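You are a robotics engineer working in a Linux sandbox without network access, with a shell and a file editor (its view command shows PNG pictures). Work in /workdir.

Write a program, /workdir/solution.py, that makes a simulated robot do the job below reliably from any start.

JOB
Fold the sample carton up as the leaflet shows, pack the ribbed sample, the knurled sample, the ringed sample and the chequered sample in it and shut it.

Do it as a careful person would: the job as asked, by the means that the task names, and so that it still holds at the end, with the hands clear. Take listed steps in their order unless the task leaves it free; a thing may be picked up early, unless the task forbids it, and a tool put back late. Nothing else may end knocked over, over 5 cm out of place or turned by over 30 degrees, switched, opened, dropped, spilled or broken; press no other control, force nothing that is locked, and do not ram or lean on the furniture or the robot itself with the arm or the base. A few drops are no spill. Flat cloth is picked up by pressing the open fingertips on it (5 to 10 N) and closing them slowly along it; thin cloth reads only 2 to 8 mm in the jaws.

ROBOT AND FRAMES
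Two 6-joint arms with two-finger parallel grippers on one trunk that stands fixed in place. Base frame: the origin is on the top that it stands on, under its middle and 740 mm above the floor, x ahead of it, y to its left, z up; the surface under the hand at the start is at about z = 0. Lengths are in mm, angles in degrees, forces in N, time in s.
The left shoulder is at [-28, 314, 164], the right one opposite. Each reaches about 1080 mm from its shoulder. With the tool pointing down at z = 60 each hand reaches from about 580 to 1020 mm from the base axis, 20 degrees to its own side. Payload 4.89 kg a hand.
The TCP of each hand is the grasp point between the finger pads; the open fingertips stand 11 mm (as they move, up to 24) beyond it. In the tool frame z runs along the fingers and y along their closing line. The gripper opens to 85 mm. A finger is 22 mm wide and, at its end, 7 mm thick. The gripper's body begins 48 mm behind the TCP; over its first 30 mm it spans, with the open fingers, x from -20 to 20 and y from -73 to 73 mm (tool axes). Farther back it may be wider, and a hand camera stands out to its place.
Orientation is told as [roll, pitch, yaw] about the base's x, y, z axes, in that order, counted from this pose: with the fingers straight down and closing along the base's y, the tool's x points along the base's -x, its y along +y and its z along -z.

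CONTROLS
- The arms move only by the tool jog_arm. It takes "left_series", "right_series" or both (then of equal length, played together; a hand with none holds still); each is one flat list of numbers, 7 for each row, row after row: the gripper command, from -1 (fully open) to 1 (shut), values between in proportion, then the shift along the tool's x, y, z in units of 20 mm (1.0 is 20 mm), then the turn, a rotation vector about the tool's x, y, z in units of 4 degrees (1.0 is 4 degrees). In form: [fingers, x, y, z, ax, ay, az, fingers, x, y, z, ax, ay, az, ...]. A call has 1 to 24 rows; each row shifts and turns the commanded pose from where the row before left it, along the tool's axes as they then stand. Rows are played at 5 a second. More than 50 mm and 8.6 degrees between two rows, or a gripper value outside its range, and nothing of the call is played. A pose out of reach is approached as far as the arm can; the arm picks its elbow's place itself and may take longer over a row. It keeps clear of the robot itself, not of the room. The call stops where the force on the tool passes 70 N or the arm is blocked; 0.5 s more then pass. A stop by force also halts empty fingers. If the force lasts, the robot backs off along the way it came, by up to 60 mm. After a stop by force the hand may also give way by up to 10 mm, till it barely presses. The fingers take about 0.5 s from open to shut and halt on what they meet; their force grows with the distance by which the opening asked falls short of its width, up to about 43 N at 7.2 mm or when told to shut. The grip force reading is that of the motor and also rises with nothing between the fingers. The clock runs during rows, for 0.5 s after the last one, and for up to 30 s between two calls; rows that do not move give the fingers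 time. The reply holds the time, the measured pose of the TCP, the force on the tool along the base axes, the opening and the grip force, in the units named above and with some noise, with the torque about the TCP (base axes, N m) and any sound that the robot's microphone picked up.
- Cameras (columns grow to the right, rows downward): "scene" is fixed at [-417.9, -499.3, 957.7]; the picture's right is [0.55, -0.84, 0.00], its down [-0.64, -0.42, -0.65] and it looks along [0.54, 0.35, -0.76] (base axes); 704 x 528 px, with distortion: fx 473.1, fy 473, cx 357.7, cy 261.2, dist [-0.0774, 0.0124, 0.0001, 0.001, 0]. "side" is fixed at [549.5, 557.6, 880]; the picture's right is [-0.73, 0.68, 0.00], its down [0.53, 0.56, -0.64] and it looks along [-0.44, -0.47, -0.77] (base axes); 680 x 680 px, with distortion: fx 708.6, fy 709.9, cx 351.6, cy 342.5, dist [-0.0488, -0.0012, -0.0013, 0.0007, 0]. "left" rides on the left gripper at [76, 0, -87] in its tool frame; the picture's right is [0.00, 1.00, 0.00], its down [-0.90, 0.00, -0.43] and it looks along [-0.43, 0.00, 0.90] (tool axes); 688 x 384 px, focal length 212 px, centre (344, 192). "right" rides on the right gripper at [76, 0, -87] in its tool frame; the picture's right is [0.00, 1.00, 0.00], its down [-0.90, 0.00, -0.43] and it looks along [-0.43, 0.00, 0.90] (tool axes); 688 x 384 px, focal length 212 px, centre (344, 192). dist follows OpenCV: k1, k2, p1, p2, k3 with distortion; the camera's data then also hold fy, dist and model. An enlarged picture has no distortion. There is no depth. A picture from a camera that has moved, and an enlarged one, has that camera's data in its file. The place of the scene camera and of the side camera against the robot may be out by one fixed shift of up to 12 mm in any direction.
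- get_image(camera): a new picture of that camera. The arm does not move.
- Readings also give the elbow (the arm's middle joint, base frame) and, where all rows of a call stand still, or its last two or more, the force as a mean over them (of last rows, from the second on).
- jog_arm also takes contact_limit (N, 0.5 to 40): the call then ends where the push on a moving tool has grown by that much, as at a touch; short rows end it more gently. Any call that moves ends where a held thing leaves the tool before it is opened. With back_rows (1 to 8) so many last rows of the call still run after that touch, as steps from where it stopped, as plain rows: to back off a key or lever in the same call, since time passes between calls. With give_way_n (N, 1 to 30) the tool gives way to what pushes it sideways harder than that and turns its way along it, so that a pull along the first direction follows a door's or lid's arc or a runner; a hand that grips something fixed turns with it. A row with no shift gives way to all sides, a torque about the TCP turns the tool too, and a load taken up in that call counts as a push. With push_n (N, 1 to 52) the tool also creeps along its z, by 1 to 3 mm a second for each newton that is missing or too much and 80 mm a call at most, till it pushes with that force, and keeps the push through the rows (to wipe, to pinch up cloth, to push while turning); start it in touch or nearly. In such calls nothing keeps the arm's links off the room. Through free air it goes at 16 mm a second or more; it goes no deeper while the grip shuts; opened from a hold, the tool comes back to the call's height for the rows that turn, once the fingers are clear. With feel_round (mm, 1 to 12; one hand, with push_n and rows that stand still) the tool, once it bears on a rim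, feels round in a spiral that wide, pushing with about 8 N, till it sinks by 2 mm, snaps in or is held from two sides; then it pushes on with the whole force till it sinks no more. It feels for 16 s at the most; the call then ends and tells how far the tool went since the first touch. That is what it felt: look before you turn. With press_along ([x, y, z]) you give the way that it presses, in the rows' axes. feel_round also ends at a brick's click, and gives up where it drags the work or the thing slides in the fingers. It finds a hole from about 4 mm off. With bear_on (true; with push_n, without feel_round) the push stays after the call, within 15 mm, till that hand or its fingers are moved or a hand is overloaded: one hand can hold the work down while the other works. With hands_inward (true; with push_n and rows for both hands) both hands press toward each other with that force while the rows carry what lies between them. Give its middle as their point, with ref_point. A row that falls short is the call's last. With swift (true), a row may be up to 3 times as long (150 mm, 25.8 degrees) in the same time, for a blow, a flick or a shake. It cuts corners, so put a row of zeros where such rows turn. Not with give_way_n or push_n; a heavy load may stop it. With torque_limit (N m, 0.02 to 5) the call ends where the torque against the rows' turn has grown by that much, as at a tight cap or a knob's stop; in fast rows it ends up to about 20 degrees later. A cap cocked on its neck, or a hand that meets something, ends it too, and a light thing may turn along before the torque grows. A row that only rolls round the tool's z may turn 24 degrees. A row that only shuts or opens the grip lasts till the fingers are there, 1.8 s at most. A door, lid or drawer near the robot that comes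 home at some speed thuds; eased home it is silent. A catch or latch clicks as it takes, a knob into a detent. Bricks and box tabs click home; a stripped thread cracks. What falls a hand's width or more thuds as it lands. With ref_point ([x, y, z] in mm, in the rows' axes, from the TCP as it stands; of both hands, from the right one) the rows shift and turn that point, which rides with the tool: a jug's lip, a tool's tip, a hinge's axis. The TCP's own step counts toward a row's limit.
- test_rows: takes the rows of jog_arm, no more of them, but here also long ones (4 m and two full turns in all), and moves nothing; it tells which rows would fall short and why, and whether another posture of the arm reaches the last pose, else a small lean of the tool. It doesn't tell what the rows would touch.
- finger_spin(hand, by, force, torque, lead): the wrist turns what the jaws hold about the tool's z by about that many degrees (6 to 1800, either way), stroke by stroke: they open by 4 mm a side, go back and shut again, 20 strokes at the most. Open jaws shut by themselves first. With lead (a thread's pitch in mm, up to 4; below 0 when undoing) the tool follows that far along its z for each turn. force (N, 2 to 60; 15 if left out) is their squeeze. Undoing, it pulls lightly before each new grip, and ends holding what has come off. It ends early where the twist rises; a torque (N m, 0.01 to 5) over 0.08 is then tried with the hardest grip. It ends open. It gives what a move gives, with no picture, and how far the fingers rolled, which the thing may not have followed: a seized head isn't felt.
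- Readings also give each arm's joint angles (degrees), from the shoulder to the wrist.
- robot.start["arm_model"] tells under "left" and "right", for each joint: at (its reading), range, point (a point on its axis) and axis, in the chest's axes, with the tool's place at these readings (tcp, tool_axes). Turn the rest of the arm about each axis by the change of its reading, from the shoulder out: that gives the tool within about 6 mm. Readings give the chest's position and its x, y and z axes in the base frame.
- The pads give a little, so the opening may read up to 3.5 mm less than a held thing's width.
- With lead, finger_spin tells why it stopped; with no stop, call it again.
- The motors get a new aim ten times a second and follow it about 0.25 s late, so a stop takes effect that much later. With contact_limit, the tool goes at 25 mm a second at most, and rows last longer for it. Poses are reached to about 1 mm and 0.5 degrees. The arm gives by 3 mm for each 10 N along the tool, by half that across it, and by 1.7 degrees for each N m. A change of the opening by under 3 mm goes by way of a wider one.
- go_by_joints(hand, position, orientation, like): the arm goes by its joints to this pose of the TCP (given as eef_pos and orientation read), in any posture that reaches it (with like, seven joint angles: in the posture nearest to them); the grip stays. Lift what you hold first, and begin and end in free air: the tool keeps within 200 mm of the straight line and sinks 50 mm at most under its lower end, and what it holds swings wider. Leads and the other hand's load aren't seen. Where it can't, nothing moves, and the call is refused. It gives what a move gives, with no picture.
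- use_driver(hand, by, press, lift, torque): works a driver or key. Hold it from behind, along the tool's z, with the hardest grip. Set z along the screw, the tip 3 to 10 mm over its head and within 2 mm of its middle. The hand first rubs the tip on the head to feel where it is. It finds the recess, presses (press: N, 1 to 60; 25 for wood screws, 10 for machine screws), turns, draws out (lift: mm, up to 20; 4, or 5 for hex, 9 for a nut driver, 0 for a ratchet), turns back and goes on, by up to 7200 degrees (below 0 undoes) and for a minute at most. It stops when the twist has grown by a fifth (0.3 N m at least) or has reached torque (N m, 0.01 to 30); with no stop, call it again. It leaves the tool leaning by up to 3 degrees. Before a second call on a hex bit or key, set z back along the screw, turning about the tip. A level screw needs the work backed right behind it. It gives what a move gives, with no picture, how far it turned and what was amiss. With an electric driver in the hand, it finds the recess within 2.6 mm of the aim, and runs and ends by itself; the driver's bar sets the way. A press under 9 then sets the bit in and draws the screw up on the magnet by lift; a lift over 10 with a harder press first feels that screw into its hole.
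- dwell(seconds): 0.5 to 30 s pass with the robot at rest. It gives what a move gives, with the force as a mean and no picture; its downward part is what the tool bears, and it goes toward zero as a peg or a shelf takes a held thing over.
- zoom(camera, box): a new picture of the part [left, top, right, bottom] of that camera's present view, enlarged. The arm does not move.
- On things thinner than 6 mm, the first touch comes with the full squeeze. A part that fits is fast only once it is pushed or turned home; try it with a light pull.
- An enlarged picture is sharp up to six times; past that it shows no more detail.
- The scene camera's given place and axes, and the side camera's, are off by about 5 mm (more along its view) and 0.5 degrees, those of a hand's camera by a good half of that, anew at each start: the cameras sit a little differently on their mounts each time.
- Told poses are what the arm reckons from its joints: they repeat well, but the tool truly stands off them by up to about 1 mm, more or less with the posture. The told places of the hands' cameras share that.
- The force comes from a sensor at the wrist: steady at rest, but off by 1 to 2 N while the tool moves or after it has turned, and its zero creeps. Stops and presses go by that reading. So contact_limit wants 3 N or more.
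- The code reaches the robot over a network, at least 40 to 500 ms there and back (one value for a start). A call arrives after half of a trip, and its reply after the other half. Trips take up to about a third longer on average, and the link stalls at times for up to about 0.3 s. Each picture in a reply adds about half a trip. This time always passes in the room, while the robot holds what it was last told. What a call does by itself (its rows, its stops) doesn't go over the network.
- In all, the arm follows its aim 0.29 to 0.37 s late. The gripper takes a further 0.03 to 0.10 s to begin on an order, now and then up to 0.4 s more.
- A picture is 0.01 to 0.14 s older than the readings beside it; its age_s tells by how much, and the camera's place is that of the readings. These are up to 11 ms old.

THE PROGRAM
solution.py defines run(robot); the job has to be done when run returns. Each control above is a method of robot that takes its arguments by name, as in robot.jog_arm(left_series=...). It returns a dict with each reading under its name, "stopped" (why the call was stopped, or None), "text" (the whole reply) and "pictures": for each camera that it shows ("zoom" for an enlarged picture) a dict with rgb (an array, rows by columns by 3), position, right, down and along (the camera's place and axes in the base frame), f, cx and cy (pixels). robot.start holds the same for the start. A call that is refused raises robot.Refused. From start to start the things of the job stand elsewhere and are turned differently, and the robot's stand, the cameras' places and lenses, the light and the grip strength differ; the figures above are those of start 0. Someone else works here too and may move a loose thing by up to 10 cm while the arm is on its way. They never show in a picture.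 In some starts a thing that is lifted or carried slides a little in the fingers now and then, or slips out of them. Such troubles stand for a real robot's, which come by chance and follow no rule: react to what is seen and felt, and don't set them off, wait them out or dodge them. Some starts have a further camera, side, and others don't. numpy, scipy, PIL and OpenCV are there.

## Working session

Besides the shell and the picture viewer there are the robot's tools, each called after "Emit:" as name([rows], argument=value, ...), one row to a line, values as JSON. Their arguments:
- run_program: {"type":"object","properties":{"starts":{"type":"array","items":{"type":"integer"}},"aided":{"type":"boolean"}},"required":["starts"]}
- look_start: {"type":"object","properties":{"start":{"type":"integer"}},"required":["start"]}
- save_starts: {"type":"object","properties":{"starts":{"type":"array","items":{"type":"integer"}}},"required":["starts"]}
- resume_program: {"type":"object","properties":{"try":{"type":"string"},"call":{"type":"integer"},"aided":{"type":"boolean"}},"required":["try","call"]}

Start 0 reads:
time_s: 0.0
left_eef_pos: [464.4, -92.8, 273.8]
left_orientation: [0.1, 0.0, -0.1]
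left_wrist_force: [0.0, 0.0, 0.0]
left_moment: [0.0, 0.0, 0.0]
left_grip_width: 85.0
left_gripper_force: 0.1
left_joint angles: [39.9, 20.7, 0.0, 76.0, 96.7, 90.1, 39.9]
left_elbow: [170.9, 317.9, 562.0]
right_eef_pos: [513.9, -569.3, 275.9]
right_orientation: [0.0, -0.1, 0.0]
right_wrist_force: [0.0, 0.0, 0.0]
right_moment: [0.0, 0.0, 0.0]
right_grip_width: 85.0
right_gripper_force: 0.1
right_joint angles: [-34.5, -3.7, 0.0, 104.0, 100.4, 90.0, -34.5]
right_elbow: [41.0, -398.9, 588.0]
chest position: [0.2, 0.1, 164.0]
chest axes: [[1.0, 0.0004, 0.0], [-0.0004, 1.0, 0.0], [0.0, 0.0, 1.0]]
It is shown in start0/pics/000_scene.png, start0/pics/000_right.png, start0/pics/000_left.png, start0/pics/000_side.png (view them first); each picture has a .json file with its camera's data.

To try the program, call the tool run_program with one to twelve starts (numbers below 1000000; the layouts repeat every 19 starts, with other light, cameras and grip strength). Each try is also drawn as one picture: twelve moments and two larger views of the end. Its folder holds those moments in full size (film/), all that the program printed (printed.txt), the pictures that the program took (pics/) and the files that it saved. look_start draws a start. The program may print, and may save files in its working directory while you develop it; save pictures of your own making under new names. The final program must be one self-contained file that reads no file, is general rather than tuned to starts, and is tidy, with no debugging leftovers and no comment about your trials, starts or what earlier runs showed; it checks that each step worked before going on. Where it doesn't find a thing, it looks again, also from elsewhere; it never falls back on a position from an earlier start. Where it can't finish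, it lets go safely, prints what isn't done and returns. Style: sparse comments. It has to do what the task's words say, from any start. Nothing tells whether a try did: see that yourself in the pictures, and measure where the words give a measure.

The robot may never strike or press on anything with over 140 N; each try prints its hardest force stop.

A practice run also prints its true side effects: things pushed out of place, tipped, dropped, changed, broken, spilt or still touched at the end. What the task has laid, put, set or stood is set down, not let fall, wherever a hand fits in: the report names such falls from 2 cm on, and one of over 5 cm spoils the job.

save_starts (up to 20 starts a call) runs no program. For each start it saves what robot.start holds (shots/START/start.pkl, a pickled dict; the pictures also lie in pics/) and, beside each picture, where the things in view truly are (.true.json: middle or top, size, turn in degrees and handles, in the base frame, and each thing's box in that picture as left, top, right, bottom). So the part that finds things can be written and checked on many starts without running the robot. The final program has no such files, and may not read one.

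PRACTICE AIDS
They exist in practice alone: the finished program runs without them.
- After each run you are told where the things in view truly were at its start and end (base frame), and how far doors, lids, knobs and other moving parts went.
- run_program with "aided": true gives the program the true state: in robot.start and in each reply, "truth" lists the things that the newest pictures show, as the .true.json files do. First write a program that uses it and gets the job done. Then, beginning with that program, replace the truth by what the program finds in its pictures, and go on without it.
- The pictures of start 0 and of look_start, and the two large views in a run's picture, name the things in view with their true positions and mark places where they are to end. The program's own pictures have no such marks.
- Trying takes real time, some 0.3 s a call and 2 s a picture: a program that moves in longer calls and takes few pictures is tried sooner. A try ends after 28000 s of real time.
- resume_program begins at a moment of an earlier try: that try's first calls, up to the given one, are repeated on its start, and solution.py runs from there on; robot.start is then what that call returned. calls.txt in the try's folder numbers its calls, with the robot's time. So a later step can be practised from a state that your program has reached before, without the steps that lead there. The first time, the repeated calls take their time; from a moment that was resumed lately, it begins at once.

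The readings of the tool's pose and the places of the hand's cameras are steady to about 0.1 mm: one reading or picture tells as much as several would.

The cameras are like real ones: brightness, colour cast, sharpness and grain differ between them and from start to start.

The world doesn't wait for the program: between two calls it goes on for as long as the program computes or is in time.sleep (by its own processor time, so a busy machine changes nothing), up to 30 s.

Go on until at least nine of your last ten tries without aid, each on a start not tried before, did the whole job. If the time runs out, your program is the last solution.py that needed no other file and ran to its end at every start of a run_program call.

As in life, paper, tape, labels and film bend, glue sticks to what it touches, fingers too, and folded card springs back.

```bash
cd /workdir; ls -laR . | head -50; cat start0/pics/*.json; nproc; free -g; python3 -V
```

```text
.:
total 16
drwxr-xr-x  4 agent agent 4096 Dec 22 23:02 .
drwxr-xr-x 22 root  root  4096 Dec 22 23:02 ..
drwxr-xr-x  2 agent agent 4096 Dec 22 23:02 pics
drwxr-xr-x  3 agent agent 4096 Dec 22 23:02 start0

./pics:
total 8
drwxr-xr-x 2 agent agent 4096 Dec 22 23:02 .
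drwxr-xr-x 4 agent agent 4096 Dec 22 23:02 ..

./start0:
total 12
drwxr-xr-x 3 agent agent 4096 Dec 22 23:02 .
drwxr-xr-x 4 agent agent 4096 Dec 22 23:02 ..
drwxr-xr-x 2 agent agent 4096 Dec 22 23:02 pics

./start0/pics:
total 1716
drwxr-xr-x 2 agent agent   4096 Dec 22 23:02 .
drwxr-xr-x 3 agent agent   4096 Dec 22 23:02 ..
-rw-r--r-- 1 agent agent    191 Jan  1  1970 000_left.json
-rw-r--r-- 1 agent agent 316836 Jan  1  1970 000_left.png
-rw-r--r-- 1 agent agent    190 Jan  1  1970 000_right.json
-rw-r--r-- 1 agent agent 283195 Jan  1  1970 000_right.png
-rw-r--r-- 1 agent agent    273 Jan  1  1970 000_scene.json
-rw-r--r-- 1 agent agent 563907 Jan  1  1970 000_scene.png
-rw-r--r-- 1 agent agent    274 Jan  1  1970 000_side.json
-rw-r--r-- 1 agent agent 560785 Jan  1  1970 000_side.png
{"position": [388.2, -92.9, 361.3], "right": [0.0018, 1.0, 0.002], "down": [0.9027, -0.0025, 0.4304], "along": [0.4304, 0.0011, -0.9027], "f": 212.2, "cx": 344.0, "cy": 192.0, "age_s": 0.021}{"position": [438.2, -568.6, 363.3], "right": [0.0006, 1.0, 0.001], "down": [0.902, -0.0009, 0.4317], "along": [0.4317, 0.0007, -0.902], "f": 212.2, "cx": 344.0, "cy": 192.0, "age_s": 0.018}{"position": [-417.9, -499.3, 957.7], "right": [0.545, -0.8384, 0.0], "down": [-0.6398, -0.4159, -0.6463], "along": [0.5419, 0.3522, -0.7631], "f": 473.1, "cx": 357.7, "cy": 261.2, "fy": 473.0, "dist": [-0.0774, 0.0124, 0.0001, 0.001, 0], "model": "radial", "age_s": 0.066}{"position": [549.5, 557.6, 880.0], "right": [-0.7293, 0.6842, 0.0], "down": [0.5256, 0.5603, -0.6402], "along": [-0.438, -0.4669, -0.7682], "f": 708.6, "cx": 351.6, "cy": 342.5, "fy": 709.9, "dist": [-0.0488, -0.0012, -0.0013, 0.0007, 0], "model": "radial", "age_s": 0.062}2
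               total        used        free      shared  buff/cache   available
Mem:               3           0           3           0           0           3
Swap:              0           0           0
Python 3.13.15
```

View /workdir/start0/pics/000_scene.png

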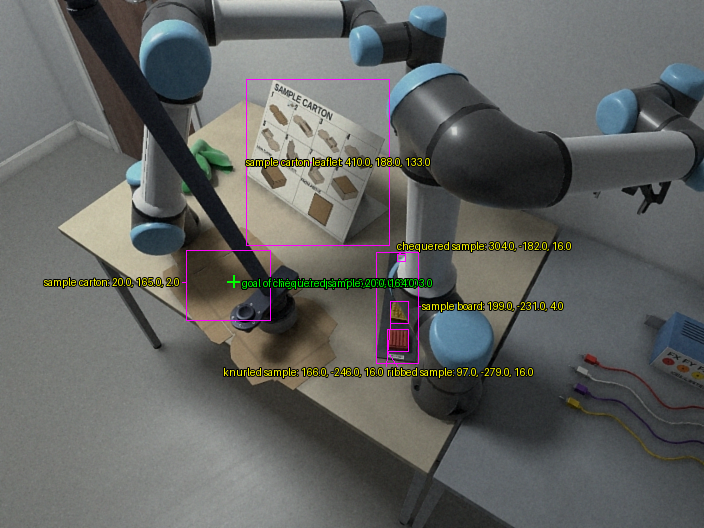

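View /workdir/start0/pics/000_right.png

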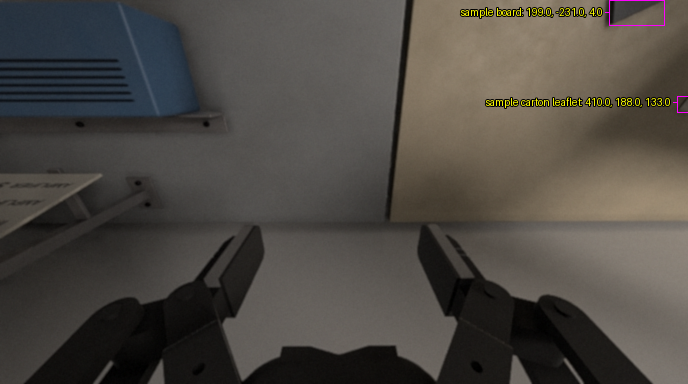

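View /workdir/start0/pics/000_left.png

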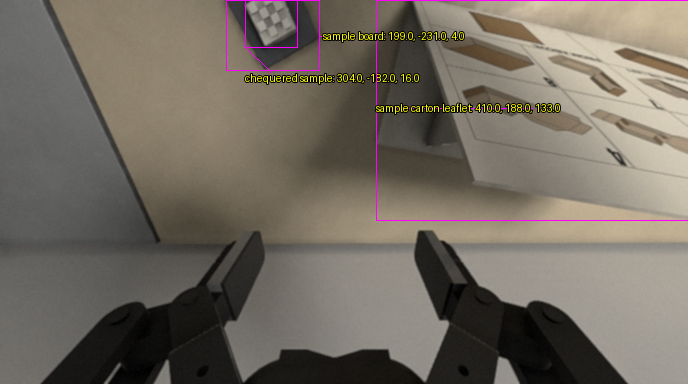

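View /workdir/start0/pics/000_side.png

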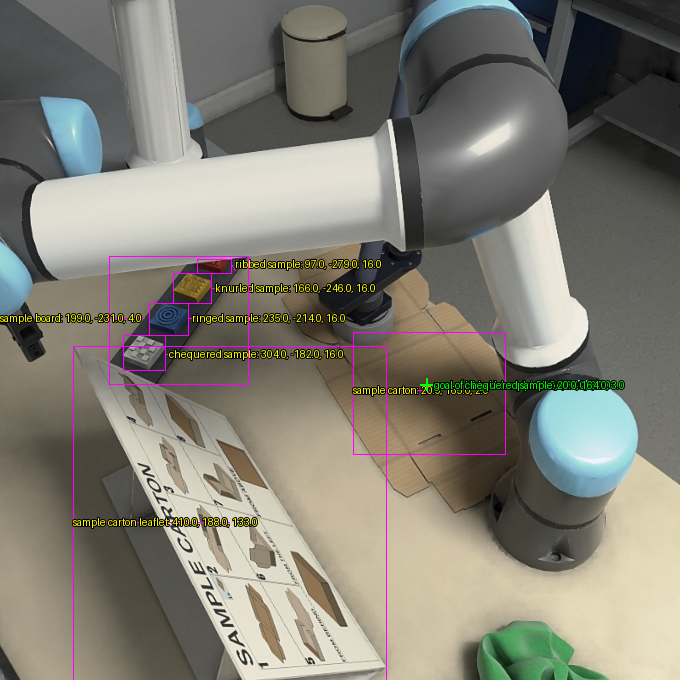

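Emit:
save_starts(starts=[0,1,2,3,4,5,6,7,8,9,10,11,12,13,14,15,16,17,18])

```text
shots/0: start.pkl, pics/000_scene.true.json, pics/000_right.true.json, pics/000_left.true.json, pics/000_side.true.json
shots/1: start.pkl, pics/000_scene.true.json, pics/000_right.true.json, pics/000_left.true.json, pics/000_side.true.json
shots/2: start.pkl, pics/000_scene.true.json, pics/000_right.true.json, pics/000_left.true.json, pics/000_side.true.json
shots/3: start.pkl, pics/000_scene.true.json, pics/000_right.true.json, pics/000_left.true.json, pics/000_side.true.json
shots/4: start.pkl, pics/000_scene.true.json, pics/000_right.true.json, pics/000_left.true.json, pics/000_side.true.json
shots/5: start.pkl, pics/000_scene.true.json, pics/000_right.true.json, pics/000_left.true.json, pics/000_side.true.json
shots/6: start.pkl, pics/000_scene.true.json, pics/000_right.true.json, pics/000_left.true.json, pics/000_side.true.json
shots/7: start.pkl, pics/000_scene.true.json, pics/000_right.true.json, pics/000_left.true.json, pics/000_side.true.json
shots/8: start.pkl, pics/000_scene.true.json, pics/000_right.true.json, pics/000_left.true.json, pics/000_side.true.json
shots/9: start.pkl, pics/000_scene.true.json, pics/000_right.true.json, pics/000_left.true.json, pics/000_side.true.json
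shots/10: start.pkl, pics/000_scene.true.json, pics/000_right.true.json, pics/000_left.true.json, pics/000_side.true.json
shots/11: start.pkl, pics/000_scene.true.json, pics/000_right.true.json, pics/000_left.true.json, pics/000_side.true.json
shots/12: start.pkl, pics/000_scene.true.json, pics/000_right.true.json, pics/000_left.true.json, pics/000_side.true.json
shots/13: start.pkl, pics/000_scene.true.json, pics/000_right.true.json, pics/000_left.true.json, pics/000_side.true.json
shots/14: start.pkl, pics/000_scene.true.json, pics/000_right.true.json, pics/000_left.true.json, pics/000_side.true.json
shots/15: start.pkl, pics/000_scene.true.json, pics/000_right.true.json, pics/000_left.true.json, pics/000_side.true.json
shots/16: start.pkl, pics/000_scene.true.json, pics/000_right.true.json, pics/000_left.true.json, pics/000_side.true.json
shots/17: start.pkl, pics/000_scene.true.json, pics/000_right.true.json, pics/000_left.true.json, pics/000_side.true.json
shots/18: start.pkl, pics/000_scene.true.json, pics/000_right.true.json, pics/000_left.true.json, pics/000_side.true.json
```

```bash
cd /workdir; ls -R shots/0; cat shots/0/pics/000_side.true.json; echo; cat shots/0/pics/000_scene.true.json; echo; python3 -c "
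import pickle
s=pickle.load(open('shots/0/start.pkl','rb'))
for k,v in s.items():
    if k=='pictures':
        for c,p in v.items(): print(c,{a:(b if a!='rgb' else b.shape) for a,b in p.items()})
    else: print(k,':',v)
"
```

```text
shots/0:
pics
start.pkl

shots/0/pics:
000_left.json
000_left.png
000_left.true.json
000_right.json
000_right.png
000_right.true.json
000_scene.json
000_scene.png
000_scene.true.json
000_side.json
000_side.png
000_side.true.json
{"time_s": 0.0, "things": [{"name": "sample carton", "centre": [20.0, 165.0, 2.0], "size": [163.0, 173.0, 3.0], "yaw": 165.0, "tilt": 0, "foot_top_z": [0.0, 3.0], "box": [353, 332, 505, 454]}, {"name": "ribbed sample", "centre": [97.0, -279.0, 16.0], "size": [46.0, 46.0, 18.0], "yaw": -62.0, "tilt": 0, "foot_top_z": [7.0, 25.0], "box": [197, 259, 231, 273]}, {"name": "sample carton inside", "top": [20.0, 164.0, 3.0], "size": [136.0, 136.0], "yaw": 165.0}, {"name": "knurled sample", "centre": [166.0, -246.0, 16.0], "size": [46.0, 46.0, 18.0], "yaw": -67.0, "tilt": 0, "foot_top_z": [7.0, 25.0], "box": [173, 273, 211, 303]}, {"name": "ringed sample", "centre": [235.0, -214.0, 16.0], "size": [46.0, 46.0, 18.0], "yaw": -63.0, "tilt": 0, "foot_top_z": [7.0, 25.0], "box": [149, 303, 188, 335]}, {"name": "chequered sample", "centre": [304.0, -182.0, 16.0], "size": [46.0, 46.0, 18.0], "yaw": -67.0, "tilt": 0, "foot_top_z": [7.0, 25.0], "box": [123, 335, 165, 370]}, {"name": "sample carton leaflet", "centre": [410.0, 188.0, 133.0], "size": [420.0, 193.0, 265.0], "yaw": -100.0, "tilt": 0, "foot_top_z": [0.0, 265.0], "box": [73, 346, 386, 699]}, {"name": "sample board", "centre": [199.0, -231.0, 4.0], "size": [90.0, 316.0, 7.0], "yaw": -65.0, "tilt": 0, "foot_top_z": [0.0, 7.0], "box": [109, 256, 248, 384]}]}
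{"time_s": 0.0, "things": [{"name": "sample carton", "centre": [20.0, 165.0, 2.0], "size": [163.0, 173.0, 3.0], "yaw": 165.0, "tilt": 0, "foot_top_z": [0.0, 3.0], "box": [186, 250, 270, 320]}, {"name": "ribbed sample", "centre": [97.0, -279.0, 16.0], "size": [46.0, 46.0, 18.0], "yaw": -62.0, "tilt": 0, "foot_top_z": [7.0, 25.0], "box": [387, 329, 408, 351]}, {"name": "sample carton inside", "top": [20.0, 164.0, 3.0], "size": [136.0, 136.0], "yaw": 165.0}, {"name": "knurled sample", "centre": [166.0, -246.0, 16.0], "size": [46.0, 46.0, 18.0], "yaw": -67.0, "tilt": 0, "foot_top_z": [7.0, 25.0], "box": [390, 301, 408, 323]}, {"name": "ringed sample", "centre": [235.0, -214.0, 16.0], "size": [46.0, 46.0, 18.0], "yaw": -63.0, "tilt": 0, "foot_top_z": [7.0, 25.0]}, {"name": "chequered sample", "centre": [304.0, -182.0, 16.0], "size": [46.0, 46.0, 18.0], "yaw": -67.0, "tilt": 0, "foot_top_z": [7.0, 25.0], "box": [397, 254, 405, 261]}, {"name": "sample carton leaflet", "centre": [410.0, 188.0, 133.0], "size": [420.0, 193.0, 265.0], "yaw": -100.0, "tilt": 0, "foot_top_z": [0.0, 265.0], "box": [246, 79, 389, 245]}, {"name": "sample board", "centre": [199.0, -231.0, 4.0], "size": [90.0, 316.0, 7.0], "yaw": -65.0, "tilt": 0, "foot_top_z": [0.0, 7.0], "box": [376, 252, 418, 363]}]}
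stopped : None
text : time_s: 0.0
left_eef_pos: [464.4, -92.8, 273.8]
left_orientation: [0.1, 0.0, -0.1]
left_wrist_force: [0.0, 0.0, 0.0]
left_moment: [0.0, 0.0, 0.0]
left_grip_width: 85.0
left_gripper_force: 0.1
left_joint angles: [39.9, 20.7, 0.0, 76.0, 96.7, 90.1, 39.9]
left_elbow: [170.9, 317.9, 562.0]
right_eef_pos: [513.9, -569.3, 275.9]
right_orientation: [0.0, -0.1, 0.0]
right_wrist_force: [0.0, 0.0, 0.0]
right_moment: [0.0, 0.0, 0.0]
right_grip_width: 85.0
right_gripper_force: 0.1
right_joint angles: [-34.5, -3.7, 0.0, 104.0, 100.4, 90.0, -34.5]
right_elbow: [41.0, -398.9, 588.0]
chest position: [0.2, 0.1, 164.0]
chest axes: [[1.0, 0.0004, 0.0], [-0.0004, 1.0, 0.0], [0.0, 0.0, 1.0]]
time_s : 0.0
left_eef_pos : [464.4, -92.8, 273.8]
left_orientation : [0.1, 0.0, -0.1]
left_wrist_force : [0.0, 0.0, 0.0]
left_moment : [0.0, 0.0, 0.0]
left_grip_width : 85.0
left_gripper_force : 0.1
left_joint angles : [39.9, 20.7, 0.0, 76.0, 96.7, 90.1, 39.9]
left_elbow : [170.9, 317.9, 562.0]
right_eef_pos : [513.9, -569.3, 275.9]
right_orientation : [0.0, -0.1, 0.0]
right_wrist_force : [0.0, 0.0, 0.0]
right_moment : [0.0, 0.0, 0.0]
right_grip_width : 85.0
right_gripper_force : 0.1
right_joint angles : [-34.5, -3.7, 0.0, 104.0, 100.4, 90.0, -34.5]
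right_elbow : [41.0, -398.9, 588.0]
chest position : [0.2, 0.1, 164.0]
chest axes : [[1.0, 0.0004, 0.0], [-0.0004, 1.0, 0.0], [0.0, 0.0, 1.0]]
scene {'position': array([-417.9, -499.3,  957.7]), 'right': array([ 0.545 , -0.8384,  0.    ]), 'down': array([-0.6398, -0.4159, -0.6463]), 'along': array([ 0.5419,  0.3522, -0.7631]), 'f': 473.1, 'cx': 357.7, 'cy': 261.2, 'fy': 473.0, 'dist': array([-0.0774,  0.0124,  0.0001,  0.001 ,  0.    ]), 'model': 'radial', 'age_s': 0.066, 'rgb': (528, 704, 3)}
right {'position': array([ 438.2, -568.6,  363.3]), 'right': array([6.e-04, 1.e+00, 1.e-03]), 'down': array([ 9.020e-01, -9.000e-04,  4.317e-01]), 'along': array([ 4.317e-01,  7.000e-04, -9.020e-01]), 'f': 212.2, 'cx': 344.0, 'cy': 192.0, 'age_s': 0.018, 'rgb': (384, 688, 3)}
left {'position': array([388.2, -92.9, 361.3]), 'right': array([0.0018, 1.    , 0.002 ]), 'down': array([ 0.9027, -0.0025,  0.4304]), 'along': array([ 0.4304,  0.0011, -0.9027]), 'f': 212.2, 'cx': 344.0, 'cy': 192.0, 'age_s': 0.021, 'rgb': (384, 688, 3)}
side {'position': array([549.5, 557.6, 880. ]), 'right': array([-0.7293,  0.6842,  0.    ]), 'down': array([ 0.5256,  0.5603, -0.6402]), 'along': array([-0.438 , -0.4669, -0.7682]), 'f': 708.6, 'cx': 351.6, 'cy': 342.5, 'fy': 709.9, 'dist': array([-0.0488, -0.0012, -0.0013,  0.0007,  0.    ]), 'model': 'radial', 'age_s': 0.062, 'rgb': (680, 680, 3)}
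arm_model : {'left': {'at': [39.93, 20.7, 0.0, 75.99, 96.66, 90.06, 39.85], 'range': [[-170.0, 170.0], [-95.0, 112.0], [0.0, 0.0], [2.0, 164.0], [-66.0, 273.0], [-170.0, 170.0], [-175.0, 175.0]], 'point': [[60.0, 420.0, 0.0], [-28.6, 314.2, 0.0], [-28.6, 314.2, 0.0], [170.7, 318.2, 397.6], [469.3, 68.3, 351.9], [387.7, -29.1, 351.9], [464.4, -93.2, 251.8]], 'axis': [[0.0, 0.0, -1.0], [0.6419, 0.7668, 0.0], [0.0, 0.0, 0.0], [0.6419, 0.7668, 0.0], [-0.6419, -0.7668, 0.0], [0.7668, -0.6419, -0.0006], [-0.0002, -0.0012, 1.0]], 'slides': [False, False, False, False, False, False, False], 'tcp': [464.5, -93.0, 109.8], 'tool_axes': [[-1.0, 0.0014, -0.0002], [0.0014, 1.0, 0.0012], [0.0002, 0.0012, -1.0]]}, 'right': {'at': [-34.54, -3.73, 0.0, 104.02, 100.37, 89.97, -34.52], 'range': [[-170.0, 170.0], [-95.0, 112.0], [0.0, 0.0], [2.0, 164.0], [-66.0, 273.0], [-170.0, 170.0], [-175.0, 175.0]], 'point': [[60.0, -420.0, 0.0], [138.2, -306.3, 0.0], [138.2, -306.3, 0.0], [41.2, -398.6, 424.1], [358.9, -617.2, 354.1], [430.9, -512.6, 354.1], [513.4, -569.3, 254.3]], 'axis': [[0.0, 0.0, 1.0], [0.5669, 0.8238, 0.0], [0.0, 0.0, 0.0], [0.5669, 0.8238, 0.0], [-0.5669, -0.8238, 0.0], [-0.8238, 0.5669, -0.0014], [0.0015, -0.0003, -1.0]], 'slides': [False, False, False, False, False, False, False], 'tcp': [513.6, -569.4, 112.2], 'tool_axes': [[-1.0, 0.0003, -0.0015], [0.0003, 1.0, -0.0003], [0.0015, -0.0003, -1.0]]}}
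```

```bash
cd /workdir; mkdir -p tmp; cat > tmp/a.py <<'E'
import pickle, json, glob, numpy as np, cv2
ims=[];sides=[]
for i in range(19):
    s=pickle.load(open(f'shots/{i}/start.pkl','rb'))
    th={}
    for f in glob.glob(f'shots/{i}/pics/*.true.json'):
        for t in json.load(open(f))['things']: th[t['name']]=t
    print(i, list(s['pictures']), s['left_eef_pos'], s['right_eef_pos'], s['chest position'], s['arm_model']['left']['point'][0], s['arm_model']['right']['point'][0])
    for n,t in th.items(): print('    ',n,t.get('centre',t.get('top')),t['size'],t['yaw'])
    ims.append(s['pictures']['scene']['rgb'])
    sides.append(s['pictures']['side']['rgb'] if 'side' in s['pictures'] else np.zeros((680,680,3),np.uint8))
for k in range(0,19,6):
    g=[cv2.resize(x,(704,528)) for x in ims[k:k+6]]
    while len(g)<6: g.append(np.zeros_like(g[0]))
    cv2.imwrite(f'tmp/scene{k}.png',np.vstack([np.hstack(g[:3]),np.hstack(g[3:])])[:,:,::-1])
    g=[cv2.resize(x,(680,680)) for x in sides[k:k+6]]
    while len(g)<6: g.append(np.zeros_like(g[0]))
    cv2.imwrite(f'tmp/side{k}.png',np.vstack([np.hstack(g[:3]),np.hstack(g[3:])])[:,:,::-1])
E
python3 tmp/a.py
```

```text
0 ['scene', 'right', 'left', 'side'] [464.4, -92.8, 273.8] [513.9, -569.3, 275.9] [0.2, 0.1, 164.0] [60.0, 420.0, 0.0] [60.0, -420.0, 0.0]
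     sample carton [20.0, 165.0, 2.0] [163.0, 173.0, 3.0] 165.0
     ribbed sample [97.0, -279.0, 16.0] [46.0, 46.0, 18.0] -62.0
     sample carton inside [20.0, 164.0, 3.0] [136.0, 136.0] 165.0
     knurled sample [166.0, -246.0, 16.0] [46.0, 46.0, 18.0] -67.0
     ringed sample [235.0, -214.0, 16.0] [46.0, 46.0, 18.0] -63.0
     chequered sample [304.0, -182.0, 16.0] [46.0, 46.0, 18.0] -67.0
     sample carton leaflet [410.0, 188.0, 133.0] [420.0, 193.0, 265.0] -100.0
     sample board [199.0, -231.0, 4.0] [90.0, 316.0, 7.0] -65.0
1 ['scene', 'right', 'left', 'side'] [557.2, 62.5, 283.3] [523.5, -452.9, 336.1] [-0.2, -0.1, 164.0] [60.0, 420.0, 0.0] [60.0, -420.0, 0.0]
     sample carton [167.0, 182.0, 2.0] [163.0, 173.0, 3.0] 150.0
     ribbed sample [179.0, -278.0, 16.0] [46.0, 46.0, 18.0] -75.0
     sample carton inside [166.0, 180.0, 3.0] [136.0, 136.0] 150.0
     knurled sample [254.0, -263.0, 16.0] [46.0, 46.0, 18.0] -80.0
     ringed sample [328.0, -247.0, 16.0] [46.0, 46.0, 18.0] -76.0
     chequered sample [402.0, -231.0, 16.0] [46.0, 46.0, 18.0] -80.0
     sample carton leaflet [478.0, 69.0, 133.0] [420.0, 193.0, 265.0] -104.0Traceback (most recent call last):
  File "/workdir/tmp/a.py", line 9, in <module>
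    for n,t in th.items(): print('    ',n,t.get('centre',t.get('top')),t['size'],t['yaw'])
                                                                       ~^^^^^^^^
KeyError: 'size'
```

View /workdir/tmp/scene0.png

```text
The path /workdir/tmp/scene0.png does not exist. Please provide a valid path.
```

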